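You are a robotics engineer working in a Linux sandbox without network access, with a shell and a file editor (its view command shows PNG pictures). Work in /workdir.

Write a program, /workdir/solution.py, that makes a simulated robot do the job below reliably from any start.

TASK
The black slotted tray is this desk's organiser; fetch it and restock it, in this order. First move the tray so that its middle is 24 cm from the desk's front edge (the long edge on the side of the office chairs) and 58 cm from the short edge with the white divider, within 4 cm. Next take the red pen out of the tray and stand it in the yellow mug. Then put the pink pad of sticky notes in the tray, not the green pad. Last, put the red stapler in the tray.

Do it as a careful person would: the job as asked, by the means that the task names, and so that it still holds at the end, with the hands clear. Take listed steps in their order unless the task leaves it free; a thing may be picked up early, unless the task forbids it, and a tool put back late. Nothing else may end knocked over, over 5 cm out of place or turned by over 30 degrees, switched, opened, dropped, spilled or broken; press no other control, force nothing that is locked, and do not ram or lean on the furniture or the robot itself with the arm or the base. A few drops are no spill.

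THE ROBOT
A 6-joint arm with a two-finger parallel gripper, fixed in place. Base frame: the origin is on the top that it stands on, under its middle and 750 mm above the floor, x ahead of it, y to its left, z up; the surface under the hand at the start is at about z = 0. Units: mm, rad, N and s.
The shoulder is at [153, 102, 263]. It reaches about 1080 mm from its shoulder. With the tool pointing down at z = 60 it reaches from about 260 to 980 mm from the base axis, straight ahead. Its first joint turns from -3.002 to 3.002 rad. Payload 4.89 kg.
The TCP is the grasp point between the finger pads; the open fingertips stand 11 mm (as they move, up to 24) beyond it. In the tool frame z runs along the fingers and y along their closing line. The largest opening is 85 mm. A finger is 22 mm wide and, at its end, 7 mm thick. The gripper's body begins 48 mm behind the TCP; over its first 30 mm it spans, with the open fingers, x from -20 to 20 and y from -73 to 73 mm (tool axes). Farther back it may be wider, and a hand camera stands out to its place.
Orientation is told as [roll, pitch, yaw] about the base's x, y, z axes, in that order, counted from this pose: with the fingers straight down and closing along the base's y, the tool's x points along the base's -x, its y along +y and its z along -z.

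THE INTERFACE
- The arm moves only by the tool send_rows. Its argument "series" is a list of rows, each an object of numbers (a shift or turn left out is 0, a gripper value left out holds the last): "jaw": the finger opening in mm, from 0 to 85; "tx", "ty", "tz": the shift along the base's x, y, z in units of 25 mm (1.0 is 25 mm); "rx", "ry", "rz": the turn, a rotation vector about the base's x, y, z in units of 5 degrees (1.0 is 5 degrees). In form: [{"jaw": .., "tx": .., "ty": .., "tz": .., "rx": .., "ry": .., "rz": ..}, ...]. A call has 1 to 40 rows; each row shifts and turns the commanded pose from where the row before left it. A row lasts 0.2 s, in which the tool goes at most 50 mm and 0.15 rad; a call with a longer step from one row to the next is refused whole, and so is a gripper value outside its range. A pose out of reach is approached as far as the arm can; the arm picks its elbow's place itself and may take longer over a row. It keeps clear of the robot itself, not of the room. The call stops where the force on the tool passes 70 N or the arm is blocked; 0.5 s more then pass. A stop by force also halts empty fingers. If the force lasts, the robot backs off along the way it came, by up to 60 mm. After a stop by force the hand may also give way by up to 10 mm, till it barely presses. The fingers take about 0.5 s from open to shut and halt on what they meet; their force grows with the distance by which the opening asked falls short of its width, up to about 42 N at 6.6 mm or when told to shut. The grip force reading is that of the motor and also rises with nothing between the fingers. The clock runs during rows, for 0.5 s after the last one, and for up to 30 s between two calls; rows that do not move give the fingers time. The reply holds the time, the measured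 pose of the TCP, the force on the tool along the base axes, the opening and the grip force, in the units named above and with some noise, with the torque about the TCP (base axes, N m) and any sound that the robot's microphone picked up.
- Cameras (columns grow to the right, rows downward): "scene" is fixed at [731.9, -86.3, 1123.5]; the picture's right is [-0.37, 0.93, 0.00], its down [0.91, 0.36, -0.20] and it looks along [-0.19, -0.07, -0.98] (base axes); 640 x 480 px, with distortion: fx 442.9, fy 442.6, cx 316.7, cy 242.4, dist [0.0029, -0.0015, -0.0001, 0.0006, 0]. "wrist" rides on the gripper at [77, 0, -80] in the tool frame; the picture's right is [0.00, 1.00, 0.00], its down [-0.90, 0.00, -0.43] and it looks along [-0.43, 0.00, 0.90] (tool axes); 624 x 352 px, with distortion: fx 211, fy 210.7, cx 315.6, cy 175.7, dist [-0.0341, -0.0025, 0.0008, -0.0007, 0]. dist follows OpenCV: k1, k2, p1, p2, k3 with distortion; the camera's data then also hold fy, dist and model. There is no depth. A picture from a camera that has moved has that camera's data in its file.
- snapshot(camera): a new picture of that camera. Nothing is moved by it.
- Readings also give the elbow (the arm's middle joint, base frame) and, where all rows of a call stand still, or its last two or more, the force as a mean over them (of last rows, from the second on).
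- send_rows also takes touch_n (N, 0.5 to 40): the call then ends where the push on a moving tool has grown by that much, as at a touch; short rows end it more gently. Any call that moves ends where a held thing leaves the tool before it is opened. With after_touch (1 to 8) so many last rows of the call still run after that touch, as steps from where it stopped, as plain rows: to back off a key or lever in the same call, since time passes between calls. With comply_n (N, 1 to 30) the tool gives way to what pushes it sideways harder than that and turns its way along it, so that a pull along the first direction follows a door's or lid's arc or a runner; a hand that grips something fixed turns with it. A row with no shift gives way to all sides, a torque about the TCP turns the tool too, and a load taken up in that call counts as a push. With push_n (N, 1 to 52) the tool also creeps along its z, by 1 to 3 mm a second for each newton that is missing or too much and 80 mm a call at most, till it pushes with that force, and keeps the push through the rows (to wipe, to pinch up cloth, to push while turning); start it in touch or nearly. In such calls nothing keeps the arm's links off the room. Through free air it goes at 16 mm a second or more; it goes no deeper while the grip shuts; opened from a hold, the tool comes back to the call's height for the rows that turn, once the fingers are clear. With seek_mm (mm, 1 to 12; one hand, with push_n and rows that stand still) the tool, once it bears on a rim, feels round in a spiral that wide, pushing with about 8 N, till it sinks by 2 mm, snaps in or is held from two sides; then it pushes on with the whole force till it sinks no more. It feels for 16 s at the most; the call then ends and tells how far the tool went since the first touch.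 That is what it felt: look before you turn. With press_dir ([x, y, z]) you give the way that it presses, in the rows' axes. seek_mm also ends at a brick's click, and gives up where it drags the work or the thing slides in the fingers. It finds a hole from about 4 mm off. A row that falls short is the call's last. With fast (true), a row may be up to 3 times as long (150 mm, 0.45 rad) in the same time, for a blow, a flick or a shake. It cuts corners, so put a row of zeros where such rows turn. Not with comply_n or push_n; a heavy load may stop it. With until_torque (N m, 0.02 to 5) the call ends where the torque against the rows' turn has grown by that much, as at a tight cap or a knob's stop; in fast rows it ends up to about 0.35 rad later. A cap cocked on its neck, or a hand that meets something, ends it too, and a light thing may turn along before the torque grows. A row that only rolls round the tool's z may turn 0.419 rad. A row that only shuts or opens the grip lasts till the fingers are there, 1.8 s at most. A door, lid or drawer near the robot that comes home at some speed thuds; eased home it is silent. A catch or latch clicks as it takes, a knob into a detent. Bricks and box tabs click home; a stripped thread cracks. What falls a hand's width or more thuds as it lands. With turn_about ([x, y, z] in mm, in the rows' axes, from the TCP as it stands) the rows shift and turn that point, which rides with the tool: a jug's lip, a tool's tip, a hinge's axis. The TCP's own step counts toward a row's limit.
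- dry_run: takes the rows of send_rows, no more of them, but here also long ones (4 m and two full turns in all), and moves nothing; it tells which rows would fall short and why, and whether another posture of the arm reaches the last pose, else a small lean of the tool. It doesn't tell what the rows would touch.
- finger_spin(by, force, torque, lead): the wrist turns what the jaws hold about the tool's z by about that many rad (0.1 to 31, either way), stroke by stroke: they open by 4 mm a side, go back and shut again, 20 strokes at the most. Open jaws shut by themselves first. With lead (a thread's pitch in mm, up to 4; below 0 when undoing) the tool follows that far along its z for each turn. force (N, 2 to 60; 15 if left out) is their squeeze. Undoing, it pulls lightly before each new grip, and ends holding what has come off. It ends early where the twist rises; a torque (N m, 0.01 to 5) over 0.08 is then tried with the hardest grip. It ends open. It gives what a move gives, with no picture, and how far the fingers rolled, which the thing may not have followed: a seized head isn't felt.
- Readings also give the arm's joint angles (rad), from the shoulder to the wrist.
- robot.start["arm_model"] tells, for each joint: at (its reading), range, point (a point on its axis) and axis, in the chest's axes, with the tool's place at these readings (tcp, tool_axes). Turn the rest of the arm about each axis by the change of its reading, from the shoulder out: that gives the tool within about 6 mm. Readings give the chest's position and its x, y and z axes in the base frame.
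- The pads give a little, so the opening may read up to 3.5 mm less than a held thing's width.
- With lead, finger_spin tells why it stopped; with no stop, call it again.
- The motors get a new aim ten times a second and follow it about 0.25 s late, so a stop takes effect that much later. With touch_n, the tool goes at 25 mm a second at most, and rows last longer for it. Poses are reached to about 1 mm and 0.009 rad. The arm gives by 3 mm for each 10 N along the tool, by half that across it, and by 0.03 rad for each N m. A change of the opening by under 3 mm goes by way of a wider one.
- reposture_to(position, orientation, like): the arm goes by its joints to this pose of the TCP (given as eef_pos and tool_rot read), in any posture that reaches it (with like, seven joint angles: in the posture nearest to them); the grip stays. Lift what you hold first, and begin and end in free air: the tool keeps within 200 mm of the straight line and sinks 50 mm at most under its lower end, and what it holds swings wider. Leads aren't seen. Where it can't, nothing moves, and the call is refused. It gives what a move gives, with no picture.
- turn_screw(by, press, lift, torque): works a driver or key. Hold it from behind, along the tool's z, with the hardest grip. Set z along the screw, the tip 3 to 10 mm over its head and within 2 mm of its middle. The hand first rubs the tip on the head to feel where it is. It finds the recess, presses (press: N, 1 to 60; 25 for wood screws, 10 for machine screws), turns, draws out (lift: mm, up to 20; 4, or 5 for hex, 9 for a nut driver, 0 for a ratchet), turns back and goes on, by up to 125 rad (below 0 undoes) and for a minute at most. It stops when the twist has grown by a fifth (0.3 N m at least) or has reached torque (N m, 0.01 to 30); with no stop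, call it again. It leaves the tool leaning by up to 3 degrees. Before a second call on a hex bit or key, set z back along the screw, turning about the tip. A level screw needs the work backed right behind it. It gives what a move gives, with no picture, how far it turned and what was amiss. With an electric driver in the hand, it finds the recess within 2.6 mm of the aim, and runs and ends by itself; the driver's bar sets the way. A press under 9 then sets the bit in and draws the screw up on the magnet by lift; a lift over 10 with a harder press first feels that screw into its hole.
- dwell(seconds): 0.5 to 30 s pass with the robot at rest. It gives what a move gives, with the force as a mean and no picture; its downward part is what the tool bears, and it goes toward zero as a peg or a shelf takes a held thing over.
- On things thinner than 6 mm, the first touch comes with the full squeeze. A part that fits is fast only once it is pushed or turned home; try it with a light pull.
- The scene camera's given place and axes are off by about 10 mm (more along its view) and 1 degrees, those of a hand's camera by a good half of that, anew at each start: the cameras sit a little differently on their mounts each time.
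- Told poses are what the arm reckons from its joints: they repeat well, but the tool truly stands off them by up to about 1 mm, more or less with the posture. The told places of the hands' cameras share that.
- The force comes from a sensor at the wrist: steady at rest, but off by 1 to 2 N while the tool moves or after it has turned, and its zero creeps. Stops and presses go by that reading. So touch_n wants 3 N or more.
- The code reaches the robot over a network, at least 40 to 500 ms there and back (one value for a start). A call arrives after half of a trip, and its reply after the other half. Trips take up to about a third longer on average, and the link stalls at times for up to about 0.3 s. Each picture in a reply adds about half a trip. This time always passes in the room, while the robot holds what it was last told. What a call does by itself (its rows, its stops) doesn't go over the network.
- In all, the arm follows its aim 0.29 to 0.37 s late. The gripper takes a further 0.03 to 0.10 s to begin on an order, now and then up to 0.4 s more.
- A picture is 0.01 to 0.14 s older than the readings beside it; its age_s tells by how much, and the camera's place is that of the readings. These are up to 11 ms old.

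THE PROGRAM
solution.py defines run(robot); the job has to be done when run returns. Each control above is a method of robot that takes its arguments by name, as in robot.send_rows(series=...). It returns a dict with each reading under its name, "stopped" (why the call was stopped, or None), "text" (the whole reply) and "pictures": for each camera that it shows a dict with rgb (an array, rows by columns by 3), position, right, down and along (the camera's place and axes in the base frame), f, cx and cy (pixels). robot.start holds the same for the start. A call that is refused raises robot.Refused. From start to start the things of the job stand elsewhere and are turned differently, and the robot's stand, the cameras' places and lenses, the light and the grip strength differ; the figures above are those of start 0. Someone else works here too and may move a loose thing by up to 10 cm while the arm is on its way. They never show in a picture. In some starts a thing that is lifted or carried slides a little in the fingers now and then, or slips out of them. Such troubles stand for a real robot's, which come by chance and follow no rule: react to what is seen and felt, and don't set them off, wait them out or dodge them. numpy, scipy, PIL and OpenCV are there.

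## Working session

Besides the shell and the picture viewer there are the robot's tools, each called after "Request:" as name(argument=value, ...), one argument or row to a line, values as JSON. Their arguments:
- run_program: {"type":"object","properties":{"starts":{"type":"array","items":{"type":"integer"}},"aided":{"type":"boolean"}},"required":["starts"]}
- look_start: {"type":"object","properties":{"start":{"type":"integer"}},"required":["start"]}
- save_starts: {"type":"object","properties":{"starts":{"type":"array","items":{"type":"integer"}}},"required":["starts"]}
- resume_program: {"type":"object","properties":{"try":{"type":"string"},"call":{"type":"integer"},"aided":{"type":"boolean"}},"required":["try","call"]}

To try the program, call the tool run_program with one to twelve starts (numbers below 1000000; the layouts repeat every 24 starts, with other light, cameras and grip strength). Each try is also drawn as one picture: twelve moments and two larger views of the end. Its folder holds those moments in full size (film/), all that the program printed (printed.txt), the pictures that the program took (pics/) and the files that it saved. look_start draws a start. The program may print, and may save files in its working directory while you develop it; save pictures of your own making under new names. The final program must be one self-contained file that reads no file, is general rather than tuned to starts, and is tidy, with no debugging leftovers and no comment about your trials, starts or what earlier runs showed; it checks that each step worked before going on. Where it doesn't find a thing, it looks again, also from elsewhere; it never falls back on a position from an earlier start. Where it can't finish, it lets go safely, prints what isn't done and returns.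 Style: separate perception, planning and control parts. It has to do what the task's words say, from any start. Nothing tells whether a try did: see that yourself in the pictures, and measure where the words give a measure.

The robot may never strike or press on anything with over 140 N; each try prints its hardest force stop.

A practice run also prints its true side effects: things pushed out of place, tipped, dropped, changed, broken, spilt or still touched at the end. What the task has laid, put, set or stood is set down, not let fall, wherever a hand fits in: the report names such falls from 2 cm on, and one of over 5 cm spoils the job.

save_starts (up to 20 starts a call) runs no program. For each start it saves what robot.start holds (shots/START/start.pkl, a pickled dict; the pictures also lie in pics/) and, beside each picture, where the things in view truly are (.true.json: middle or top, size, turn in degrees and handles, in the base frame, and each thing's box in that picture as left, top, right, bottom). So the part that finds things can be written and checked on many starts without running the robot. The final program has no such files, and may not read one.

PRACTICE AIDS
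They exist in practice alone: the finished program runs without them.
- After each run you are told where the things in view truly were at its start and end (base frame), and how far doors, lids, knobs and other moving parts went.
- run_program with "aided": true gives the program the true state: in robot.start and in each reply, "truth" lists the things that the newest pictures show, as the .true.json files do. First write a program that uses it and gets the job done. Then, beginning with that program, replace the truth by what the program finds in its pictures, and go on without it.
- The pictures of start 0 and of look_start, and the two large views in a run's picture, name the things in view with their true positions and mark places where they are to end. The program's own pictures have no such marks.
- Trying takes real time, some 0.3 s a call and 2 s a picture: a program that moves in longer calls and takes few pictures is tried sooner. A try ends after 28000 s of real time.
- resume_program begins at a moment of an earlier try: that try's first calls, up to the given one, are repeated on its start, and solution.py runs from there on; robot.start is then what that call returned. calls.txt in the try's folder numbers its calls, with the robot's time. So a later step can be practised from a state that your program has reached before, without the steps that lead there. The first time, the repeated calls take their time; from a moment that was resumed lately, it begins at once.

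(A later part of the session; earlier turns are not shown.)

```bash
cd /workdir && cat src/a_head.py src/b_perception.py
```

```text
"""Fetch the desk's black tray and restock it.

The tray is carried to its measured place, the red pen goes from it into the yellow
mug, then the pink pad and the red stapler are set into it.

Parts: geometry, things, perception, planning, control, job.
Lengths are in mm and angles in degrees; a pose is a 4 x 4 matrix in the base frame.
"""
import copy
import heapq
import itertools
from collections import namedtuple
from functools import lru_cache

import cv2
import numpy as np
from scipy import ndimage
from scipy.optimize import least_squares
from scipy.spatial.transform import Rotation

FROM_FRONT_EDGE = 240.0
FROM_DIVIDER_EDGE = 580.0
PLACE_TOLERANCE = 40.0


# ======================================================================================
# Geometry
# ======================================================================================

UP = np.array([0.0, 0.0, 1.0])
TOOL_DOWN = np.diag([-1.0, 1.0, -1.0, 1.0])


def pose(x=0.0, y=0.0, z=0.0, yaw=0.0, pitch=0.0, roll=0.0):
    frame = np.eye(4)
    frame[:3, :3] = Rotation.from_euler("xyz", [roll, pitch, yaw], degrees=True).as_matrix()
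    frame[:3, 3] = x, y, z
    return frame


def tool_pose(place, yaw=0.0, pitch=0.0, roll=0.0, point=(0.0, 0.0, 0.0)):
    """The pose of a tool, turned from straight down, that has its `point` at `place`."""
    return pose(*place, yaw, pitch, roll) @ TOOL_DOWN @ pose(*-np.asarray(point, float))


def shifted(frame, by):
    moved = frame.copy()
    moved[:3, 3] += by
    return moved


def to_world(frame, points):
    return np.asarray(points, float) @ frame[:3, :3].T + frame[:3, 3]


def to_local(frame, points):
    return (np.asarray(points, float) - frame[:3, 3]) @ frame[:3, :3]


def yaw_of(frame):
    return np.degrees(np.arctan2(frame[1, 0], frame[0, 0]))


def wrapped(angle):
    return (angle + 180.0) % 360.0 - 180.0


def apart(first, second):
    """The level distance between two poses."""
    return float(np.linalg.norm(first[:2, 3] - second[:2, 3]))


def lowest(frame, points):
    return to_world(frame, points)[:, 2].min()


def at_height(frame, points, z):
    """The pose shifted up or down so that the lowest of its points is at z."""
    return shifted(frame, (z - lowest(frame, points)) * UP)


def both_ways(*values):
    return [0] + [sign * value for value in values for sign in (1, -1)]


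def corners(box):
    """The corners of a box, which is given as its x, y and z ranges."""
    return np.array(list(itertools.product(*box)), float)


def surface_points(boxes, spacing):
    clouds = []
    for box in boxes:
        ticks = [np.linspace(a, b, int(np.ceil(abs(b - a) / spacing)) + 1) for a, b in box]
        grid = np.stack(np.meshgrid(*ticks, indexing="ij"), -1)
        shell = np.ones(grid.shape[:3], bool)
        shell[1:-1, 1:-1, 1:-1] = False
        clouds.append(grid[shell])
    return np.concatenate(clouds)


# ======================================================================================
# Things: the shapes of the hand and of what is on the desk
# ======================================================================================

# A thing's frame has its origin under its middle and x along its length. `outline` holds
# the convex parts that show in `colour`; `boxes` enclose all of it.
Shape = namedtuple("Shape", "colour outline boxes")

TRAY_HALF_LENGTH, TRAY_HALF_WIDTH, TRAY_HEIGHT, TRAY_FLOOR = 172.5, 127.5, 65.0, 4.0
TRAY_WALL, TRAY_DRAFT = 3.0, 3.0
PAD_SIDE, PAD_HEIGHT = 76.0, 10.0
PEN_LENGTH, PEN_RADIUS = 142.0, 5.0
PEN_BARREL = (-62.5, 19.5)
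MUG_RADIUS, MUG_HEIGHT, MUG_FLOOR = 41.0, 95.0, 5.0
STAPLER_WIDTH = 38.0
STAPLER_BASE = [[(-73, 73), (-18, 18), (0, 5)], [(-65, -45), (-15, 15), (5, 33)]]
HATCH_WIDTH, HATCH_HEIGHT = 150.0, 70.0
CAMERA_IN_TOOL = (77.0, 0.0, -80.0)
CAMERA_TILT = 25.5


def tray_shape():
    """x points to the open end."""
    a, b, h = TRAY_HALF_LENGTH, TRAY_HALF_WIDTH, TRAY_HEIGHT
    foot = np.array([1 - 3.5 / a, 1 - 3.5 / b, 0.0])
    rim = np.array([(a, b - 26, h), (a, b, h), (-a, b, h), (-a, -b, h), (a, -b, h), (a, 26 - b, h)])
    walls = [np.array([p, q, p * foot, q * foot]) for p, q in zip(rim, rim[1:])]
    floor = corners([(3.5 - a, a - 3.5), (3.5 - b, b - 3.5), (0, 8)])
    boxes = [[(-a, 6 - a), (-b, b), (0, h)], [(a - 8, a), (-b, b), (0, 12)]]
    for side in (-1, 1):
        boxes.append([(-a, a), sorted((side * b, side * (b - 6))), (0, h)])
        boxes.append([(a - 7, a), sorted((side * b, side * (b - 30))), (0, h)])
    return Shape("black", walls + [floor], boxes)


def pad_shape(colour):
    box = [(-PAD_SIDE / 2, PAD_SIDE / 2)] * 2 + [(0, PAD_HEIGHT)]
    return Shape(colour, [corners(box)], [box])


def pen_shape(colour, ends):
    """x points to the tip; the colour shows between `ends`."""
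    turn = np.linspace(0, 2 * np.pi, 12, endpoint=False)
    barrel = [(x, PEN_RADIUS * np.cos(t), PEN_RADIUS * (1 + np.sin(t)))
              for x in ends for t in turn]
    box = [(-PEN_LENGTH / 2, PEN_LENGTH / 2), (-PEN_RADIUS, PEN_RADIUS), (0, 2 * PEN_RADIUS)]
    return Shape(colour, [np.array(barrel)], [box])


def mug_shape():
    """The origin is under the cup's axis, and x points to the handle."""
    turn = np.linspace(0, 2 * np.pi, 28, endpoint=False)
    cup = [(radius * np.cos(t), radius * np.sin(t), z)
           for radius, z in ((MUG_RADIUS - 3, 2.0), (MUG_RADIUS, MUG_HEIGHT)) for t in turn]
    boxes = [[(-a, a), (-b, b), (0, MUG_HEIGHT)] for a, b in ((41, 17), (32, 32), (17, 41))]
    return Shape("yellow", [np.array(cup)], boxes + [[(39, 77), (-8, 8), (15, 86)]])


def stapler_shape():
    """x points from the hinge to the mouth; only the cap is red."""
    sections = [(-71, 12, 27, 42.5), (-63.5, 17.5, 29, 44.5), (0, 15, 38, 61), (49, 18, 48.5, 61),
                (68, 13, 49, 56)]
    cap = [(x, side * width, z) for x, half, low, high in sections for side in (-1, 1)
           for width, z in ((half, low), (half, high - 7), (half - 11.5, high))]
    steps = [(-75, -50, 47), (-50, -25, 53), (-25, 0, 58), (0, 75, 62)]
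    half = STAPLER_WIDTH / 2
    return Shape("red", [np.array(cap)], [[(a, b), (-half, half), (0, h)] for a, b, h in steps])


SHAPES = {"tray": tray_shape(), "pink pad": pad_shape("pink"), "green pad": pad_shape("green"),
          "mug": mug_shape(), "stapler": stapler_shape(), "pen": pen_shape("red", PEN_BARREL),
          "black pen": pen_shape("black", (-64, 62))}


def fingertip(gap):
    """How far the fingertips stand beyond the TCP at this opening."""
    return float(np.interp(gap, [10, 25, 40, 60, 76, 85], [24.4, 24.1, 22.7, 19.2, 14.7, 11.1]))


def finger_boxes(gap):
    """The two fingers with their links, in the tool frame."""
    tip, half = fingertip(gap), gap / 2
    knee = min(half + 31, 73)
    one = [[(-11, 11), (half, half + 7), (tip - 7, tip)],
           [(-11, 11), (half, half + 13), (tip - 38, tip - 7)],
           [(-14, 14), (half, half + 22), (tip - 46, tip - 38)],
           [(-19, 19), (half * 0.6, knee), (tip - 58, tip - 46)],
           [(-20, 20), (half * 0.3, 0.8 * knee + 14.6), (tip - 68, tip - 58)],
           [(-20, 20), (half * 0.3, (knee + 73) / 2), (-60, tip - 68)]]
    return one + [[x, (-y[1], -y[0]), z] for x, y, z in one]


ROBOT_STAND = [(-151, 151), (-215, 129), (0, 100)]
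HAND_BODY = [[(-20, 20), (-42, 42), (-60, -48)],
             [(-20, 20), (-73, 73), (-100, -60)],
             [(-38, 38), (-38, 38), (-210, -100)],
             [(-57, -30), (-18, 18), (-124, -79)],
             [(38, 100), (-18, 18), (-124, -79)]]


# ======================================================================================
# Perception
# ======================================================================================

Sighting = namedtuple("Sighting", "pose match visible distance")
Edges = namedtuple("Edges", "view points normals pixels")

# Origin at the corner of the front edge and the divider's edge; x runs along the front
# edge and y towards the back. The open cable hatch at the back begins at x = `hatch`.
Desk = namedtuple("Desk", "frame depth hatch")


class View:
    """A picture freed of lens distortion, with its camera and its colour maps.

    Colours are taken relative to `white`, the colour of the desk top in this camera.
    """

    def __init__(self, picture, white=None, tool=None, gap=85.0, mount=np.eye(4)):
        rgb = np.asarray(picture["rgb"], np.float32)
        height, width = rgb.shape[:2]
        lens = np.array([[picture["f"], 0, picture["cx"]],
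                         [0, picture.get("fy", picture["f"]), picture["cy"]], [0, 0, 1.0]])
        border = np.array([0, 0] if tool is None else [40, 12])
        self.lens = lens.copy()
        self.lens[:2, 2] += border
        size = tuple(int(n) for n in (width, height) + 2 * border)
        u, v = cv2.initUndistortRectifyMap(lens, np.array(picture.get("dist", np.zeros(5)), float),
                                           None, self.lens, size, cv2.CV_32FC1)
        self.framed = (u > 1) & (u < width - 2) & (v > 1) & (v < height - 2)
        self.told = np.eye(4)
        self.told[:3] = np.array([picture[k] for k in ("right", "down", "along", "position")]).T
        self.tool, self.gap = tool, gap
        self.remount(mount)
        rgb = cv2.GaussianBlur(cv2.remap(rgb, u, v, cv2.INTER_LINEAR), (0, 0), 0.6)
        self.white = desk_colour(rgb[self.valid]) if white is None else white
        self.rgb = rgb / self.white.astype(np.float32)
        r, g, b = cv2.split(self.rgb)
        self.light = (r + g + b) / 3
        self.redness = (r - g) / (r + g + 0.1)
        self.yellowness = (g - b) / (g + b + 0.1)

    def remount(self, mount):
        """Corrects the camera's told pose, and marks what the fingers hide."""
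        self.camera = self.told @ mount
        self.valid = self.framed
        if self.tool is not None:
            boxes = finger_boxes(self.gap) + [HAND_BODY[0], [(-20, 20), (-73, 73), (-75, -58)]]
            hidden = self.draw([corners(box) for box in boxes], self.tool)
            self.valid = self.framed & ~grown(hidden, 4)

    def without(self, region):
        """The same view with a region left out of account."""
        rest = copy.copy(self)
        rest.valid = self.valid & ~region
        return rest

    def project(self, points, camera=None):
        local = to_local(self.camera if camera is None else camera, points)
        flat = local[..., :2] / np.maximum(local[..., 2:], 5.0)
        return flat * np.diag(self.lens)[:2] + self.lens[:2, 2]

    def rays(self, pixels):
        flat = (np.asarray(pixels, float) - self.lens[:2, 2]) / np.diag(self.lens)[:2]
        return flat @ self.camera[:3, :2].T + self.camera[:3, 2]

    def on_level(self, pixels, z):
        """Where the rays of these pixels cross the height z."""
        rays, eye = self.rays(pixels), self.camera[:3, 3]
        return eye + rays * (z - eye[2]) / np.minimum(rays[..., 2:], -1e-3)

    def draw(self, parts, frame):
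        """The silhouette of convex parts at a pose."""
        canvas = np.zeros(self.framed.shape, np.uint8)
        for part in parts:
            points = to_world(frame, part)
            if to_local(self.camera, points)[:, 2].max() > 5:
                hull = cv2.convexHull(np.round(self.project(points) * 8).astype(np.int32))
                cv2.fillConvexPoly(canvas, hull, 1, shift=3)
        return canvas > 0

    def strength(self, colour):
        """A map that is about 1 on this colour and about 0 on the desk."""
        if colour == "black":
            return np.clip(1.5 - 1.6 * self.light, 0, 1)
        source, full = {"pink": (self.redness - self.yellowness, 0.24),
                        "green": (self.yellowness - self.redness, 0.24),
                        "red": (self.redness, 0.36),
                        "yellow": (self.yellowness, 0.5)}[colour]
        return np.clip(source / full, -0.2, 1.2)

    def mask(self, colour):
        return self.coloured(colour) & self.valid

    def coloured(self, colour):
        light, red, yellow = self.light, self.redness, self.yellowness
        if colour == "black":
            found = light < 0.5
        elif colour == "pink":
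            found = (red > 0.07) & (red < 0.27) & (yellow < -0.045) & (light > 0.4)
        elif colour == "green":
            found = (red < -0.06) & (yellow > 0.04) & (light > 0.35)
        elif colour == "red":
            found = (red > 0.16) & (red + 1.3 * np.minimum(yellow, 0) > 0.12) & (yellow < 0.25)
        else:
            found = (yellow > 0.3) & (red > -0.02) & (red < 0.22) & (light > 0.15)
        return found


def desk_colour(pixels):
    """The commonest colour among the bright, greyish pixels."""
    pixels = pixels[::5]
    total = pixels.sum(1)
    bright = pixels[(total > 0.65 * np.percentile(total, 95)) & (pixels.min(1) > 0.22 * total)]
    tint = np.log(bright[:, [0, 2]] / bright[:, [1]])
    votes, reds, blues = np.histogram2d(*tint.T, bins=60, range=[(-0.6, 0.6)] * 2)
    i, j = np.unravel_index(ndimage.gaussian_filter(votes, 1).argmax(), votes.shape)
    near = np.linalg.norm(tint - (reds[i] + 0.01, blues[j] + 0.01), axis=1) < 0.06
    return np.median(bright[near], axis=0)


def grown(mask, pixels):
    return cv2.dilate(mask.astype(np.uint8), np.ones((2 * pixels + 1,) * 2, np.uint8)) > 0


def around(mask):
    return grown(mask, 3 + int(0.1 * np.sqrt(mask.sum())))


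def filled(mask):
    """The convex hull of a mask."""
    canvas = mask.astype(np.uint8)
    return cv2.fillConvexPoly(canvas, cv2.convexHull(cv2.findNonZero(canvas)), 1) > 0


def overlap(first, second):
    return (first & second).sum() / max((first | second).sum(), 1)


def sample(image, pixels):
    """Values of a map at a two-dimensional array of pixel places; 0 outside it."""
    pixels = np.clip(pixels, -1e4, 1e4).astype(np.float32)
    return cv2.remap(image.astype(np.float32), pixels[..., 0], pixels[..., 1], cv2.INTER_LINEAR)


def level_grid(frame, xs, ys, z=0.0):
    x, y = np.meshgrid(xs, ys)
    return to_world(frame, np.stack([x, y, np.full(x.shape, z)], -1))


def blobs(mask, least):
    """The pixel places of each patch of a mask, the largest first; small gaps are bridged."""
    labels = cv2.connectedComponents(grown(mask, 2).astype(np.uint8))[1] * mask
    sizes = np.bincount(labels.ravel())[1:]
    return [np.argwhere(labels == k + 1)[:, ::-1]
            for k in np.argsort(-sizes)[:12] if sizes[k] >= least]


def enclosing_rectangle(points):
    """Pose, length and width of the smallest level rectangle round some points."""
    centre, (a, b), angle = cv2.minAreaRect(points[:, :2].astype(np.float32))
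    return pose(*centre, yaw=angle if a >= b else angle + 90), max(a, b), min(a, b)


def line_through(points):
    """A level frame whose x axis runs along most of these points."""
    flat = points[:, :2].astype(np.float32)
    dx, dy, x, y = cv2.fitLine(flat, cv2.DIST_HUBER, 0, 0.01, 0.001).ravel()
    return pose(x, y, yaw=np.degrees(np.arctan2(dy, dx)))


def on_desk(desk, points, inset=0.0):
< truncated lines 374-562 >
            guesses.append(pose(*place[:2]))
    return guesses


def tray_guesses(view, desk, shape):
    """Where a dark rectangle of the tray's size shows with bright desk round it."""
    grid = level_grid(desk.frame, np.arange(0, 1400, 6.0), np.arange(0, desk.depth, 6.0), 35.0)
    pixels = view.project(grid)
    dark = sample(np.where(view.light < 0.6, 1.0, -1.0) * view.valid, pixels) * on_desk(desk, grid)
    y, x = 6.0 * np.mgrid[-45:46, -45:46]
    best = (0.3, None)
    for yaw in range(0, 180, 6):
        c, s = np.cos(np.radians(yaw)), np.sin(np.radians(yaw))
        beyond = np.maximum(np.abs(x * c + y * s) - TRAY_HALF_LENGTH,
                            np.abs(y * c - x * s) - TRAY_HALF_WIDTH)
        inner, rim, outer = beyond < 0, (beyond < 5) & (beyond > -25), (beyond > 15) & (beyond < 45)
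        kernel = (inner / inner.sum() + rim / rim.sum() - outer / outer.sum()) / 3
        score = cv2.filter2D(dark, -1, kernel.astype(np.float32), borderType=cv2.BORDER_CONSTANT)
        at = np.unravel_index(score.argmax(), score.shape)
        if score[at] > best[0]:
            best = (score[at], pose(*grid[at][:2], yaw=yaw_of(desk.frame) + yaw))
    return [] if best[1] is None else [best[1], best[1] @ pose(yaw=180)]


GUESSES = {"tray": tray_guesses, "pink pad": pad_guesses, "green pad": pad_guesses,
           "mug": mug_guesses, "stapler": stapler_guesses, "pen": pen_guesses,
           "black pen": black_pen_guesses}


def turned_to_handle(view, mug):
    """The mug's sighting, turned so that x points to the handle; partial if that is hidden."""
    beside = view.valid & ~grown(view.draw(SHAPES["mug"].outline, mug.pose), 1)
    evidence = np.where(view.mask("yellow"), 1.0, -0.6) * beside
    handle = [(40 + 32 * np.cos(t), y, 53 + 28 * np.sin(t))
              for t in np.radians(np.linspace(-80, 80, 17)) for y in (-4, 0, 4)]
    turns = [mug.pose @ pose(yaw=yaw) for yaw in range(0, 360, 4)]
    score = sample(evidence, np.array([view.project(to_world(t, handle)) for t in turns])).mean(1)
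    score = ndimage.gaussian_filter1d(score, 1.5, mode="wrap")
    return mug._replace(pose=turns[int(score.argmax())],
                        visible=mug.visible if score.max() > 0.12 else min(mug.visible, 0.6))


def turned_to_tip(view, pen):
    """The pen's pose, turned end for end if its grip and tip show at the other end."""
    def evidence(frame):
        along = np.arange(PEN_BARREL[1] + 14, PEN_LENGTH / 2 - 2, 1.0)
        strip = level_grid(frame, along, np.arange(-9, 9.1, 1.5), PEN_RADIUS)
        light = np.log(sample(view.light, view.project(strip)) + 0.05)
        seen = sample(view.valid, view.project(strip)).min(0) > 0.99
        ridge = np.abs(light[3:-3] - (light[0] + light[-1]) / 2).mean(0)
        ridge -= np.abs(light[0] - light[-1]) / 2
        return ridge[seen].mean() if seen.sum() > 8 else 0.06

    other = pen @ pose(x=sum(PEN_BARREL), yaw=180)
    return max((pen, other), key=evidence)


def match_with_base(view, stapler):
    """How well the whole stapler, with its black base, agrees with the picture."""
    drawn = view.draw(SHAPES["stapler"].outline + list(map(corners, STAPLER_BASE)), stapler)
    return overlap(drawn & view.valid, (view.mask("black") | view.mask("red")) & around(drawn))


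def in_tray(tray, place, inset=0.0):
    x, y, _ = np.moveaxis(to_local(tray, place), -1, 0)
    return (np.abs(x) < TRAY_HALF_LENGTH - inset) & (np.abs(y) < TRAY_HALF_WIDTH - inset)


def find(view, desk, name, tray=None, visible=0.5):
    """The best sighting of a thing that rests on the desk or in the tray, or None."""
    def merit(sighting):
        base_shows = name == "stapler" and sighting.pose[2, 3] == 0
        return sighting.match + (match_with_base(view, sighting.pose) if base_shows else 0)

    shape, sightings = SHAPES[name], []
    for guess in GUESSES[name](view, desk, shape):
        if tray is not None and name != "tray" and in_tray(tray, guess[:3, 3]):
            guess = shifted(guess, TRAY_FLOOR * UP)
        sightings.append(judge(view, shape, fit(view, shape, guess)))
    least = 0.45 if name in ("pen", "black pen", "mug") else 0.6
    likely = [seen for seen in sightings if seen.match > least and seen.visible > 0.3]
    best = max(likely, key=merit, default=None)
    if best is None or best.visible < visible:
        return None
    if name == "mug":
        return turned_to_handle(view, best)
    return best._replace(pose=turned_to_tip(view, best.pose)) if name == "pen" else best


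def confirm(view, name, frame):
    """The refined sighting of a thing close by, or None if it isn't where it was."""
    seen = judge(view, SHAPES[name], fit(view, SHAPES[name], frame, (10, 4)))
    ends = np.concatenate(SHAPES[name].outline)
    moved = np.linalg.norm(to_world(seen.pose, ends) - to_world(frame, ends), axis=1).max()
    if moved < 11:
        return seen if seen.match > 0.6 else None
    unmoved = judge(view, SHAPES[name], frame)
    return unmoved if unmoved.match > max(0.88, seen.match - 0.02) else None


def pen_shows_in_mug(view, mug):
    red = view.mask("red") & mug_mouth(view, mug)
    pixel = np.linalg.norm(to_world(mug, MUG_HEIGHT * UP) - view.camera[:3, 3]) / view.lens[0, 0]
    return red.sum() * pixel ** 2 > 55


def pen_in_hand(view, held):
    """The pen's pose in the tool frame, from where its barrel's ends show, or None.

    Between the fingers it can only slide lengthwise and pivot about the grip.
    """
    along = np.arange(-130, 130, 0.5)
    strip = view.project(level_grid(view.tool @ held, along, np.arange(-6, 6.1, 1.0), PEN_RADIUS))
    red = (sample(view.redness, strip) > 0.2).sum(0) >= 3
    runs, count = ndimage.label(ndimage.binary_closing(red, np.ones(91)))
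    if count == 0:
        return None
    run = np.flatnonzero(runs == np.bincount(runs)[1:].argmax() + 1)
    ends = strip[len(strip) // 2, run[[0, -1]]]
    grip = pose(0, 0, fingertip(2 * PEN_RADIUS) - PEN_RADIUS)

    def slipped(change):
        return grip @ pose(pitch=change[1]) @ np.linalg.inv(grip) @ held @ pose(x=change[0])

    def errors(change):
        barrel = to_world(view.tool @ slipped(change), [(x, 0, PEN_RADIUS) for x in PEN_BARREL])
        return np.r_[(view.project(barrel) - ends)[:, 1], change * (0.1, 0.2)]

    result = least_squares(errors, np.zeros(2))
    return slipped(result.x) if np.abs(result.x).max() < 35 else None


def pen_sinkage(before, after, held):
    """How far the held pen's lowest point has sunk between two views of the hand camera."""
    poses = [pen_in_hand(view, held) for view in (before, after)]
    if any(frame is None for frame in poses):
        return np.inf
    first, second = (lowest(after.tool @ frame, corners(SHAPES["pen"].boxes[0])) for frame in poses)
    return first - second


def sinkage(before, after, name, frame):
    """How far a thing that moves with the hand has sunk between two views of the hand camera.

    It was at `frame` in the first. As it slides, it shrinks towards the picture's middle. The
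    stapler can also pivot, so that one end dips; that shows as a change of its silhouette.
    """
    shape = SHAPES[name]
    drawn = [before.draw(shape.outline, shifted(frame, -depth * UP)) for depth in range(0, 41, 8)]
    region = grown(np.any(drawn, axis=0), 12)
    was, now = (view.coloured(shape.colour) & region for view in (before, after))
    if was.sum() < 200:
        return 0.0
    if now.sum() < 0.2 * was.sum():
        return np.inf
    spreads = [np.abs(np.nonzero(mask)[1] - before.lens[0, 2]).mean() for mask in (was, now)]
    below = before.camera[2, 3] - to_world(frame, shape.outline[0])[:, 2].mean()
    dip = 38 * (1 - overlap(was, now)) if name == "stapler" else 0.0
    return max(below * (spreads[0] / spreads[1] - 1), dip)


# ---- Measuring the desk ---------------------------------------------------------------

def floor_edge_points(view):
    """Level points where the bright top ends above the dark floor, with inward normals."""
    ticks = np.arange(-1300, 1300, 4.0)
    grid = level_grid(np.eye(4), ticks, ticks)
    pixels = view.project(grid)
    light, valid = sample(view.light, pixels), sample(view.valid, pixels) > 0.99
    valid &= np.linalg.norm(grid - view.camera[:3, 3], axis=-1) < 4.2 * view.lens[0, 0]
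    smooth = cv2.GaussianBlur(light, (0, 0), 1.5)
    edge = cv2.Canny(np.clip(smooth * 200, 0, 255).astype(np.uint8), 40, 80, L2gradient=True)
    at = np.argwhere((edge > 0) & ~grown(~valid, 4))
    if len(at) == 0:
        return np.zeros((0, 2)), np.zeros((0, 2))
    slope = np.stack([cv2.Sobel(smooth, -1, 1 - k, k)[tuple(at.T)] for k in (0, 1)], -1)
    normals = slope / np.linalg.norm(slope, axis=1, keepdims=True)
    across = at[:, None, ::-1] + np.array([5, -5, -15, -25])[:, None] * normals[:, None]
    values = sample(np.where(valid, light, 0.0), across)
    keep = (values[:, 0] > 0.5) & (values[:, 1:].max(1) < 0.48 * values[:, 0])
    return grid[tuple(at[keep].T)][:, :2], normals[keep]


def find_front_edge(views):
    """A frame on the desk's front edge, abreast of the robot's base, or None.

    The front edge is the longest straight drop to the floor that passes by the robot.
    """
    points, normals = (np.concatenate(x) for x in zip(*map(floor_edge_points, views)))
    best = np.zeros(len(points), bool)
    for angle in np.radians(np.arange(0, 360, 1.0)):
        inward = np.array([np.cos(angle), np.sin(angle)])
        offsets = points @ inward
        facing = (normals @ inward > 0.97) & (offsets < 100) & (offsets > -450)
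        if facing.sum() > best.sum():
            votes, bins = np.histogram(offsets[facing], np.arange(-460, 110, 4.0))
            middle = bins[ndimage.uniform_filter1d(votes * 4, 4).argmax()]
            best = max(best, facing & (np.abs(offsets - middle) < 10), key=np.sum)
    if best.sum() < 70:
        return None
    edge = line_through(points[best])
    if edge[:2, 1] @ normals[best].mean(0) < 0:
        edge = edge @ pose(yaw=180)
    return edge @ pose(x=to_local(edge, np.zeros(3))[0])


def step_profile(view, grid):
    """For each column of a level grid, how sharply the brightness steps there."""
    pixels = view.project(grid)
    blue = np.log(sample(view.rgb[..., 2] + view.light, pixels) + 0.1)
    valid = ndimage.minimum_filter1d(sample(view.valid, pixels), 25, axis=1) > 0.99
    fine, broad = (ndimage.gaussian_filter1d(blue, width, axis=1, order=1) for width in (2, 8))
    steps = np.ma.median(np.ma.array(fine - broad, mask=~valid), axis=0).filled(0.0)
    return np.abs(steps) * (valid.mean(0) > 0.3)


def find_step(views, frame, xs, ys):
    """The x of the sharpest straight step along y on which the views agree, or None."""
    profiles = np.array([step_profile(view, level_grid(frame, xs, ys)) for view in views])
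    agreed = np.sort(ndimage.maximum_filter1d(profiles, 11, axis=1), axis=0)[-2]
    total = profiles.sum(0) * agreed
    best = int(total.argmax())
    return xs[best] if agreed[best] > 0.003 else None


def find_depth(views, front):
    """How far behind the front edge the white top ends."""
    ys = np.arange(300, 1300, 3.0)
    grid = level_grid(front, np.arange(0, 1200, 10.0), ys)
    white = seen = 0
    for view in views:
        plain = (view.light > 0.55) & (np.abs(view.yellowness) + np.abs(view.redness) < 0.1)
        white += sample(plain & view.valid, view.project(grid)).sum(1)
        seen += sample(view.valid, view.project(grid)).sum(1)
    return float(ys[np.cumsum(white - 0.3 * seen).argmax()])


def find_hatch(views, frame, depth):
    """How far along the desk the dark opening of the cable hatch begins."""
    xs = np.arange(0, 1200, 5.0)
    grid = level_grid(frame, xs, np.arange(depth - HATCH_WIDTH - 20, depth - 70, 5.0))
    dark = sum(sample(view.mask("black"), view.project(grid)).sum(0) for view in views)
    seen = sum(sample(view.valid, view.project(grid)).sum(0) for view in views)
    return float(xs[np.cumsum(0.25 * seen - dark).argmax()])


def measure_desk(views):
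    """The desk's frame and measures from views that show its edges, or None."""
    front = find_front_edge(views)
    if front is None:
        return None
    side = find_step(views, front, np.arange(-450, 0, 1.0), np.arange(380, 800, 6.0))
    if side is None:
        return None
    frame, depth = front @ pose(x=side), find_depth(views, front)
    return Desk(frame, depth, find_hatch(views, frame, depth))


class World:
    """What is known of the desk and of the things on it."""

    def __init__(self, desk):
        self.desk = desk
        self.seen = {}
        self.pen_in_mug = False

    def __getitem__(self, name):
        return self.seen[name].pose

    def get(self, name):
        return self[name] if name in self.seen else None

    def expect(self, name, frame):
        """Notes where a thing should be, until it is seen again."""
        self.seen[name] = Sighting(frame, 0.0, 0.0, np.inf)

    def find(self, view, name, visible=0.5):
        if name in ("pen", "black pen") and "stapler" in self.seen:
            parts = map(corners, SHAPES["stapler"].boxes)
            view = view.without(grown(view.draw(parts, self["stapler"]), 4))
        if name == "black pen":
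            view = view.without(grown(view.mask("red"), 4))
        return find(view, self.desk, name, self.get("tray"), visible)

    def notice(self, view, names):
        """Takes in those things that show clearly, if they are nearer than before or moved."""
        for name in names:
            new, old = self.find(view, name, 0.85), self.seen.get(name)
            if new is None:
                continue
            moved = (old and new.match > 0.7 and apart(new.pose, old.pose) > 5 + 0.04 * new.distance
                     and judge(view, SHAPES[name], old.pose).match < 0.7 * new.match)
            if old is None or moved or new.distance < old.distance:
                self.seen[name] = new

    def moving_with(self, name):
        """The names of a thing and of all that is carried along with it."""
        if name != "tray":
            return [name]
        return [other for other in self.seen if in_tray(self["tray"], self[other][:3, 3])]

    def room(self):
        """The divider, the partition behind the desk, the hatch's flap and the robot's stand."""
        frame, depth, hatch = self.desk
        return [(frame, [(-60, 0), (100, depth), (0, 300)]),
                (frame, [(-500, 2000), (depth, depth + 100), (0, 900)]),
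                (frame, [(hatch - 20, 2000), (depth - HATCH_WIDTH, depth), (0, HATCH_HEIGHT)]),
                (np.eye(4), ROBOT_STAND)]

    def obstacles(self, *without):
        """The room and the things, as (pose, box) pairs."""
        found = [(seen.pose, box) for name, seen in self.seen.items() if name not in without
                 for box in SHAPES[name].boxes]
        if self.pen_in_mug and "mug" in self.seen:
            found.append((self["mug"], [(-60, 60), (-60, 60), (MUG_HEIGHT, 150)]))
        return found + self.room()
```

```bash
cd /workdir && sed -n '/^def on_desk/,/^def tray_guesses/p' src/b_perception.py; cat rec.py; cat src/z_dev.py | head -120
```

```text
def on_desk(desk, points, inset=0.0):
    """Which points lie over the desk top, off the robot's stand and near enough to matter."""
    local = to_local(desk.frame, points)
    flat, (low, high) = np.asarray(points)[..., :2], np.transpose(ROBOT_STAND[:2])
    return ((local[..., 0] > inset) & (local[..., 1] > inset) & (local[..., 1] < desk.depth - inset)
            & ((flat < low) | (flat > high)).any(-1) & (np.linalg.norm(flat, axis=-1) < 1300))


# ---- Fitting outlines -----------------------------------------------------------------

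def find_edges(view, shape, frame, reach):
    """Pairs points of the shape's outline with the colour edges within `reach` pixels."""
    points, normals = [], []
    for part in shape.outline:
        flat = view.project(to_world(frame, part))
        hull = cv2.convexHull(flat.astype(np.float32), returnPoints=False).ravel()
        for i, j in zip(hull, np.roll(hull, -1)):
            side = flat[j] - flat[i]
            length = np.linalg.norm(side)
            if length > 0.5:
                count = int(np.clip(length / 3, 1, 40))
                share = (np.arange(count)[:, None] + 0.5) / count
                normal = np.array([side[1], -side[0]]) / length
                normal *= np.copysign(1, normal @ (flat[i] - flat.mean(0)))
                points.append(part[i] + share * (part[j] - part[i]))
                normals.append(np.tile(normal, (count, 1)))
    points, normals = np.concatenate(points), np.concatenate(normals)
    start = view.project(to_world(frame, points))
    steps = np.arange(-reach - 2, reach + 2.1, 0.5)
    lines = start[:, None] + steps[:, None] * normals[:, None]
    fall = -2 * ndimage.gaussian_filter1d(sample(view.strength(shape.colour), lines), 1.6, order=1)
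    fall *= ndimage.minimum_filter1d(sample(view.valid, lines), 9) > 0.99
    best = (fall * (1 - 0.4 * np.abs(steps) / reach))[:, 4:-4].argmax(1) + 4
    before, peak, after = (fall[np.arange(len(best)), best + k] for k in (-1, 0, 1))
    finer = np.clip(0.5 * (after - before) / np.maximum(2 * peak - before - after, 1e-6), -1, 1)
    outer = sample(view.draw(shape.outline, frame), (start + 2.5 * normals)[None])[0] < 0.5
    keep = outer & (np.minimum(before, after) > 0.05)
    pixels = start + (steps[best] + 0.5 * finer)[:, None] * normals
    return Edges(view, points[keep], normals[keep], pixels[keep])


def edge_errors(edges, frame, camera=None):
    seen = edges.view.project(to_world(frame, edges.points), camera)
    return ((edges.pixels - seen) * edges.normals).sum(1)


def slid(frame, change):
    """A pose shifted along the level and turned about the upright through its origin."""
    moved = pose(yaw=change[2]) @ frame
    moved[:3, 3] = frame[:3, 3] + (change[0], change[1], 0.0)
    return moved


def fit(view, shape, frame, reaches=(14, 7, 3)):
    """Slides a shape on its level until its outline lies on the picture's edges."""
    for reach in reaches:
        edges = find_edges(view, shape, frame, reach)
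        if len(edges.points) < 8:
            break

        def errors(change):
            misses = (edge_errors(edges, slid(frame, change)) - change[3]) * 4 / reach
            softened = np.sign(misses) * np.sqrt(np.log1p(misses ** 2)) * reach / 4
            return np.r_[softened, change * (0.25, 0.25, 0.25, 4.0)]

        frame = slid(frame, least_squares(errors, np.zeros(4), max_nfev=15).x)
    return frame


def mug_mouth(view, mug):
    cup = SHAPES["mug"].outline[0]
    return view.draw([cup[cup[:, 2] == MUG_HEIGHT] * (0.97, 0.97, 1)], mug)


def coloured_part(view, shape, frame):
    """Where a shape at this pose shows its colour; the mug is white inside."""
    drawn = view.draw(shape.outline, frame)
    return drawn & ~mug_mouth(view, frame) if shape is SHAPES["mug"] else drawn


def dark_border_share(view, drawn):
    """How much of a silhouette's border is darker inside than outside, whatever glares within."""
    reach = 1 + int(np.sqrt(drawn.sum()) / 45)
    border = drawn & grown(~drawn, 1) & ~grown(~view.valid, reach)
    inside = ndimage.minimum_filter(np.where(drawn, view.light, 1.0), 2 * reach + 1)
    outside = ndimage.maximum_filter(np.where(drawn, 0.0, view.light), 2 * reach + 1)
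    border &= outside > 0.4
    return (border & (inside < 0.6 * outside - 0.03)).sum() / max(border.sum(), 1)


def judge(view, shape, frame):
    """How well a shape at this pose agrees with the picture, and how much of it shows.

    Holes in a thing's colour, as from glare or the pen's clip, don't count against it.
    """
    drawn = coloured_part(view, shape, frame)
    shown, found = drawn & view.valid, view.mask(shape.colour) & around(drawn)
    probes = view.project(to_world(frame, np.concatenate(shape.outline)))
    framed = sample(view.framed, probes[None]).mean()
    match = overlap(shown, found)
    if shape is SHAPES["tray"]:
        match = 0.35 * match + 0.65 * dark_border_share(view, drawn)
    elif shape is not SHAPES["mug"] and match > 0.3:
        match = overlap(shown, found | (filled(found & shown) & shown))
    return Sighting(frame, match, framed * shown.sum() / max(drawn.sum(), 1),
                    np.linalg.norm(frame[:3, 3] - view.camera[:3, 3]))


def calibrate(sightings):
    """The error of the hand camera's mount, from pads that were seen from several sides.

    `sightings` maps a pad's name to its (view, pose) pairs. Gives the correction and the
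    error that is left, in pixels.
    """
    frames = {name: seen[-1][1] for name, seen in sightings.items()}
    spread = np.array([6, 6, 6, 0.7, 0.7, 0.7, 0.5])

    def frame_of(name, values):
        k = 7 + 3 * list(frames).index(name)
        return slid(frames[name], values[k:k + 3])

    def errors(values):
        mount = pose(*values[:6])
        return np.concatenate([edge_errors(edges, frame_of(name, values), edges.view.told @ mount)
                               - values[6] for name, edges in pairs] + [values[:7] / spread])

    def squared_up(frame, like):
        return frame @ pose(yaw=90 * round(wrapped(yaw_of(like) - yaw_of(frame)) / 90))

    values = np.zeros(7 + 3 * len(frames))
    pairs = [(name, find_edges(view, SHAPES[name], squared_up(frame, frames[name]), 4))
             for name, seen in sightings.items() for view, frame in seen]
    values = least_squares(errors, values, loss="soft_l1").x
    values = least_squares(errors, values, loss="cauchy", f_scale=0.7).x
    return pose(*values[:6]), float(np.percentile(np.abs(errors(values)), 85))


# ---- Finding things -------------------------------------------------------------------

def blob_guesses(view, desk, colour, z, lengths, widths):
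    """Poses of the patches of a colour that have about the right size."""
    for pixels in blobs(view.mask(colour), 14):
        frame, length, width = enclosing_rectangle(view.on_level(pixels, z))
        if (lengths[0] < length < lengths[1] and widths[0] < width < widths[1]
                and on_desk(desk, frame[:3, 3], -40)):
            yield frame


def pad_guesses(view, desk, shape):
    return list(blob_guesses(view, desk, shape.colour, PAD_HEIGHT, (50, 125), (35, 105)))


def stapler_guesses(view, desk, shape):
    return [frame @ pose(yaw=turn) for turn in (0, 180)
            for frame in blob_guesses(view, desk, shape.colour, 42, (80, 210), (22, 90))]


def pen_guesses(view, desk, shape):
    """Red patches that are mostly one thin line; a reflection may cling to it."""
    guesses = []
    for pixels in blobs(view.mask(shape.colour), 14):
        points = view.on_level(pixels, 8)
        frame = line_through(points)
        core = points[np.abs(to_local(frame, points)[:, 1]) < 8]
        if len(core) > 0.7 * len(points) and on_desk(desk, frame[:3, 3], -40):
            first, last = np.percentile(to_local(frame, core)[:, 0], (1, 99))
            if 45 < last - first < 115:
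                guesses.append(frame @ pose(x=(first + last) / 2 - np.mean(PEN_BARREL)))
    return guesses


def black_pen_guesses(view, desk, shape):
    return list(blob_guesses(view, desk, shape.colour, 5, (95, 165), (3, 25)))


def mug_guesses(view, desk, shape):
    """Slides the cup's outer wall over each large yellow patch until it covers the most."""
    yellow, guesses = view.mask(shape.colour), []
    evidence = np.pad((2.0 * yellow - 1) * view.valid, 40).astype(np.float32)
    for pixels in blobs(yellow, 40)[:2]:
        place = view.on_level(pixels.mean(0), 30.0)
        for _ in range(4 * int(on_desk(desk, place))):
            wall = coloured_part(view, shape, pose(*place[:2]))
            x, y, w, h = cv2.boundingRect(wall.astype(np.uint8))
            if wall.any():
                score = cv2.matchTemplate(evidence[y:y + h + 80, x:x + w + 80],
                                          wall[y:y + h, x:x + w].astype(np.float32), cv2.TM_CCORR)
                middle = view.project((place[0], place[1], MUG_HEIGHT * 0.7))
                place = view.on_level(middle + cv2.minMaxLoc(score)[3] - 40, MUG_HEIGHT * 0.7)
        if on_desk(desk, place):
            guesses.append(pose(*place[:2]))
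    return guesses


def tray_guesses(view, desk, shape):
import pickle,sys,glob
src=''.join(open(f).read() for f in sorted(glob.glob('/workdir/src/[a-e]_*.py')))
exec(src); exec(open('/workdir/viz.py').read())
def loadrec(run):
    return pickle.load(open(f'/workdir/runs/{run}/rec.pkl','rb'))
def mkview(r):
    p=dict(r['pic']); p['rgb']=cv2.imdecode(p['rgb'],1)
    return View(p,r['white'],*((r['tool'],r['gap'],r['mount']) if r['cam']=='wrist' else ()))
def full(v,items=(),mask=None,edges=True):
    im=(np.clip(v.rgb[...,::-1]*.65,0,1)**.8*255).astype(np.uint8).copy()
    im[~v.valid]=(im[~v.valid]*.7+np.array([50,0,0])).astype(np.uint8)
    if mask is not None: im[mask]=(im[mask]*.5+np.array([0,120,0])).astype(np.uint8)
    for name,frame in items:
        sh=SHAPES[name]
        d=v.draw(sh.outline,frame).astype(np.uint8)
        cv2.drawContours(im,cv2.findContours(d,cv2.RETR_LIST,cv2.CHAIN_APPROX_NONE)[0],-1,(255,255,0),1)
        if edges:
            for p in find_edges(v,sh,frame,6).pixels: cv2.circle(im,tuple(map(int,p*8)),8,(255,0,255),-1,8,3)
    return im
def P(T): return None if T is None else f"({T[0,3]:.0f},{T[1,3]:.0f} y{yaw_of(T):.0f})"
def truths(r):
    T=r['truth'] or []; T=T['things'] if isinstance(T,dict) else T; o={}
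    for t in T:
        n=t['name']
        if n=='spare desk': o['desk']=pose(*t['top'],yaw=t['yaw'])
        if 'centre' not in t or 'yaw' not in t: continue
        Q=pose(*t['centre'][:2],t['foot_top_z'][0],yaw=t['yaw'])
        if n=='sticky notes': n='green pad' if t['yaw']==-45 else 'pink pad'
        if n=='letter tray': n='tray'; Q=Q@pose(yaw=-90)
        if n=='pen' and t['yaw']==-10: n='black pen'
        if n=='mug': Q=Q@pose(x=-18)
        if n=='stapler': Q=Q@pose(yaw=180)
        o[n]=Q
    return o
def box(im,v,frame,b,col=(0,255,255),s=1,o=(0,0)):
    c=corners(b); q=(v.project(to_world(frame,c))-o)*s+(s-1)/2; z=to_local(v.camera,to_world(frame,c))[:,2]
    for i in range(8):
        for j in range(i):
            if (c[i]!=c[j]).sum()==1 and min(z[i],z[j])>20: cv2.line(im,tuple(q[i].astype(int)),tuple(q[j].astype(int)),col,1,cv2.LINE_AA)
def zoom(v,at,r=80,s=3,gamma=.6):
    c=v.project(at).astype(int); o=c-r
    im=(np.clip(v.rgb[...,::-1]*.7,0,1)**gamma*255).astype(np.uint8)
    im=cv2.warpAffine(im,np.array([[s,0,-s*o[0]+(s-1)/2],[0,s,-s*o[1]+(s-1)/2]],float),(2*r*s,2*r*s),flags=cv2.INTER_CUBIC)
    return im,o


# ---- dev hooks
import pickle, sys, time, traceback
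_log = open("log.txt", "w"); _rec = []
def L(*a): print(*a, file=_log, flush=True)
def P(T): return None if T is None else f"({T[0,3]:.1f},{T[1,3]:.1f},{T[2,3]:.1f} y{yaw_of(T):.1f})"
def TP(T): return None if T is None else f"({T[0,3]:.0f},{T[1,3]:.0f},{T[2,3]:.1f} {Rotation.from_matrix((T@TOOL_DOWN)[:3,:3]).as_euler('xyz',degrees=True).round().tolist()})"
def _wrap(cls, name, show):
    f = getattr(cls, name)
    def g(self, *a, **k):
        t = time.process_time(); r = f(self, *a, **k); L(name, show(self, a, k, r), f"[{time.process_time()-t:.1f}s]" if time.process_time()-t>1 else ""); return r
    setattr(cls, name, g)
_last = {}
def TR(r):
    out = []
    for t in r.get("truth") or []:
        if "centre" not in t or "yaw" not in t: continue
        n = t["name"] + ("G" if t["name"] == "sticky notes" and t["yaw"] == -45 else "B" if t["name"] == "pen" and t["yaw"] == -10 else "")
        x = [int(c) for c in t["centre"]] + [int(t["yaw"]), int(t.get("tilt", 0))]
        if n not in _last or np.abs(np.subtract(x, _last[n])).max() > 1: _last[n] = x; out.append(f"{n}{x}".replace(" ", ""))
        j = _job[0]
        if j.load and n == {"tray": "letter tray", "pink pad": "sticky notes"}.get(j.load[0], j.load[0]):
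            if out and out[-1].startswith(n.replace(" ", "")): out.pop()
            h = to_local(j.arm.tool, t["centre"])
            if _last.get("load") is not j.load[1].tool: _last["load"] = j.load[1].tool; _last["h"] = h
            if np.abs(h - _last["h"]).max() > 3.5: out.append(f"SLID {n} {(h - _last['h']).round().tolist()} {x}"); _last["h"] = h
    return " T:" + " ".join(out) if out else ""
_wrap(Arm, "send", lambda s,a,k,r: f"n={len(a[0])} {k or ''} t={s.reading['time']} {TP(s.tool)} gap={s.gap} g={s.reading['grip_force']:.0f} F={s.reading['ft_force']} {s.reading['ft_torque'] if s.reading['grip_force']>5 else ''} {(r or '')[11:45]} {[(x,y) for x,y in s.reading.items() if x not in _known and not x.startswith(('stopped','mean'))] or ''}{TR(s.reading)}")
_wrap(Job, "approach", lambda s,a,k,r: f"{a[0]} {P(s.world[a[0]])} -> {r and (TP(r.grip.tool), r.grip.opening, len(r.way), TP(r.way[-1]), P(r.goal @ r.grip.held))} mark {P(s.planner.tray_mark())}")
_reaches = Arm.reaches
def reaches(s, w):
    r = _reaches(s, w)
    if not r: L("reaches False", [TP(x) for x in w])
    return r
Arm.reaches = reaches
_wrap(Planner, "pen_drops", lambda s,a,k,r: f"held {TP(a[0])} mug {P(s.world['mug'])}")
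_wrap(Job, "locate", lambda s,a,k,r: f"{a[0]} {P(s.world[a[0]])} {np.round(s.world.seen[a[0]][1:],2)}")
_wrap(Job, "survey", lambda s,a,k,r: f"desk {P(s.world.desk.frame)} {s.world.desk[1:]} mount {P(s.arm.mount)} {[(n,P(x.pose)) for n,x in s.world.seen.items()]}")
_confirm = confirm
def confirm(view, name, frame):
    s = judge(view, SHAPES[name], fit(view, SHAPES[name], frame, (10, 4))); L("confirm", name, f"m={s.match:.2f} d={apart(s.pose, frame):.1f}"); return _confirm(view, name, frame)
def _sunk(s, a, k, r):
    name, grip = _job[0].load; view = a[1]; held = grip.held
    t = [t for t in _rec[-1]["truth"] or [] if t["name"] == {"tray": "letter tray", "pink pad": "sticky notes"}.get(name, name) and "foot_top_z" in t and np.linalg.norm(t["centre"][:2] - (view.tool @ held)[:2, 3]) < 40]
    return f'{name} {r:.0f} true {t and round(lowest(view.tool @ held, thing_points(name)) - t[0]["foot_top_z"][0])}'
_wrap(Job, "sunk", _sunk)
_cal = calibrate
def calibrate(s):
    r = _cal(s); L("calibrate", {k: len(v) for k, v in s.items()}, r[1]); return r
class _Proxy:
    def __init__(s, r): s.r = r; s.job = None
    def __getattr__(s, n): return getattr(s.r, n)
    def snapshot(s, camera):
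        r = s.r.snapshot(camera=camera); j = _job[0]; f = sys._getframe(2); st = []
        while f: st.append(f.f_code.co_name + (":" + f.f_locals["name"] if isinstance(f.f_locals.get("name"), str) else "")); f = f.f_back
        p = dict(r["pictures"][camera]); p["rgb"] = cv2.imencode(".png", p["rgb"])[1]
        _rec.append(dict(cam=camera, pic=p, tool=j.arm.tool, gap=j.arm.gap, mount=j.arm.mount, white=j.arm.white.get(camera), truth=r.get("truth"), by=st[:5],
                         desk=j.world.desk and tuple(j.world.desk), seen={n: x.pose for n, x in j.world.seen.items()}, held=j.load and j.load[1].held))
        L("snap", len(_rec) - 1, camera[0], "<".join(st[:3]).replace("look_from<", ""), TR(r))
        return r
_job = []; _init = Job.__init__
def _i(s, r): _job.append(s); _init(s, r)
Job.__init__ = _i
_run = run
def print(*a, **k):
    import builtins
    if "file" in k: return builtins.print(*a, **k)
    builtins.print("PRINT", *a, file=_log); t = " ".join(map(str, a))
    builtins.print(t.replace("Trying to ", "").replace("a move ended early ", "").replace("; the commanded pose is now the measured one", "").replace(" the ", " "))
def run(robot):
    global _known
    _known = set(robot.start) | {"joints allow a turn about the tool's z of"}
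    try: _run(_Proxy(robot))
    finally: pickle.dump(_rec, open("rec.pkl", "wb")); _log.close()
```

```bash
cd /workdir && for n in stapler "pink pad" pen tray; do echo "== $n"; for f in runs/02[0-3]_*/log.txt; do grep -A3 "touch_n': 5" $f | grep "confirm $n" | sed "s/confirm $n//" | tr '\n' ';'; done; echo; done | cut -c1-1800
```

```text
== stapler
 m=0.97 d=0.1; m=0.97 d=0.2; m=0.96 d=1.8; m=0.96 d=0.7; m=0.96 d=0.6; m=0.95 d=0.6; m=0.95 d=1.5; m=0.97 d=0.6; m=0.95 d=2.0; m=0.97 d=0.3; m=0.95 d=1.8; m=0.95 d=0.7; m=0.97 d=0.5; m=0.96 d=1.4; m=0.00 d=0.0; m=0.95 d=1.1; m=0.92 d=1.0; m=0.93 d=4.1; m=0.94 d=0.9; m=0.95 d=0.4; m=0.97 d=0.6; m=0.97 d=0.4; m=0.94 d=0.6; m=0.95 d=0.4; m=0.96 d=0.3; m=0.95 d=0.2; m=0.96 d=0.9; m=0.97 d=1.0; m=0.98 d=0.5; m=0.97 d=0.6; m=0.98 d=0.4; m=0.97 d=0.4; m=0.98 d=0.8; m=0.97 d=0.5; m=0.97 d=0.7; m=0.97 d=0.4; m=0.95 d=0.3; m=0.97 d=0.5; m=0.95 d=3.0; m=0.96 d=1.5; m=0.97 d=0.5; m=0.98 d=1.4; m=0.95 d=0.6; m=0.95 d=0.6; m=0.97 d=0.8; m=0.93 d=5.0; m=0.97 d=0.7; m=0.93 d=5.0; m=0.97 d=0.4; m=0.97 d=0.6; m=0.95 d=0.3; m=0.95 d=0.5; m=0.94 d=3.4; m=0.94 d=0.6; m=0.98 d=0.5; m=0.70 d=6.8;
== pink pad

== pen

== tray
 m=0.88 d=0.0; m=0.88 d=0.3; m=0.90 d=1.2; m=0.84 d=3.7; m=0.78 d=0.4; m=0.99 d=2.7; m=0.99 d=0.7; m=0.80 d=1.8; m=0.97 d=0.4; m=0.96 d=0.5; m=0.94 d=0.7; m=0.91 d=1.0; m=0.83 d=2.7; m=0.93 d=0.0; m=0.99 d=0.9; m=0.92 d=2.1; m=0.99 d=0.6; m=0.87 d=0.7; m=0.83 d=1.2; m=0.79 d=0.8; m=0.91 d=2.3; m=0.74 d=3.0; m=0.89 d=0.8; m=0.84 d=2.1; m=0.89 d=2.0; m=0.88 d=0.0; m=0.98 d=0.1; m=0.92 d=0.7; m=0.94 d=0.7; m=0.95 d=1.3; m=0.94 d=1.7; m=0.69 d=2.2; m=0.98 d=0.5; m=0.97 d=0.0; m=0.93 d=1.0; m=0.93 d=0.0; m=0.96 d=0.6; m=0.92 d=3.2; m=0.95 d=1.5; m=0.98 d=1.2; m=0.90 d=1.2; m=0.93 d=0.2; m=0.87 d=0.0; m=0.81 d=1.0; m=0.92 d=1.3;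 m=0.98 d=1.3; m=0.94 d=0.9; m=0.94 d=0.0; m=0.87 d=4.9;
```

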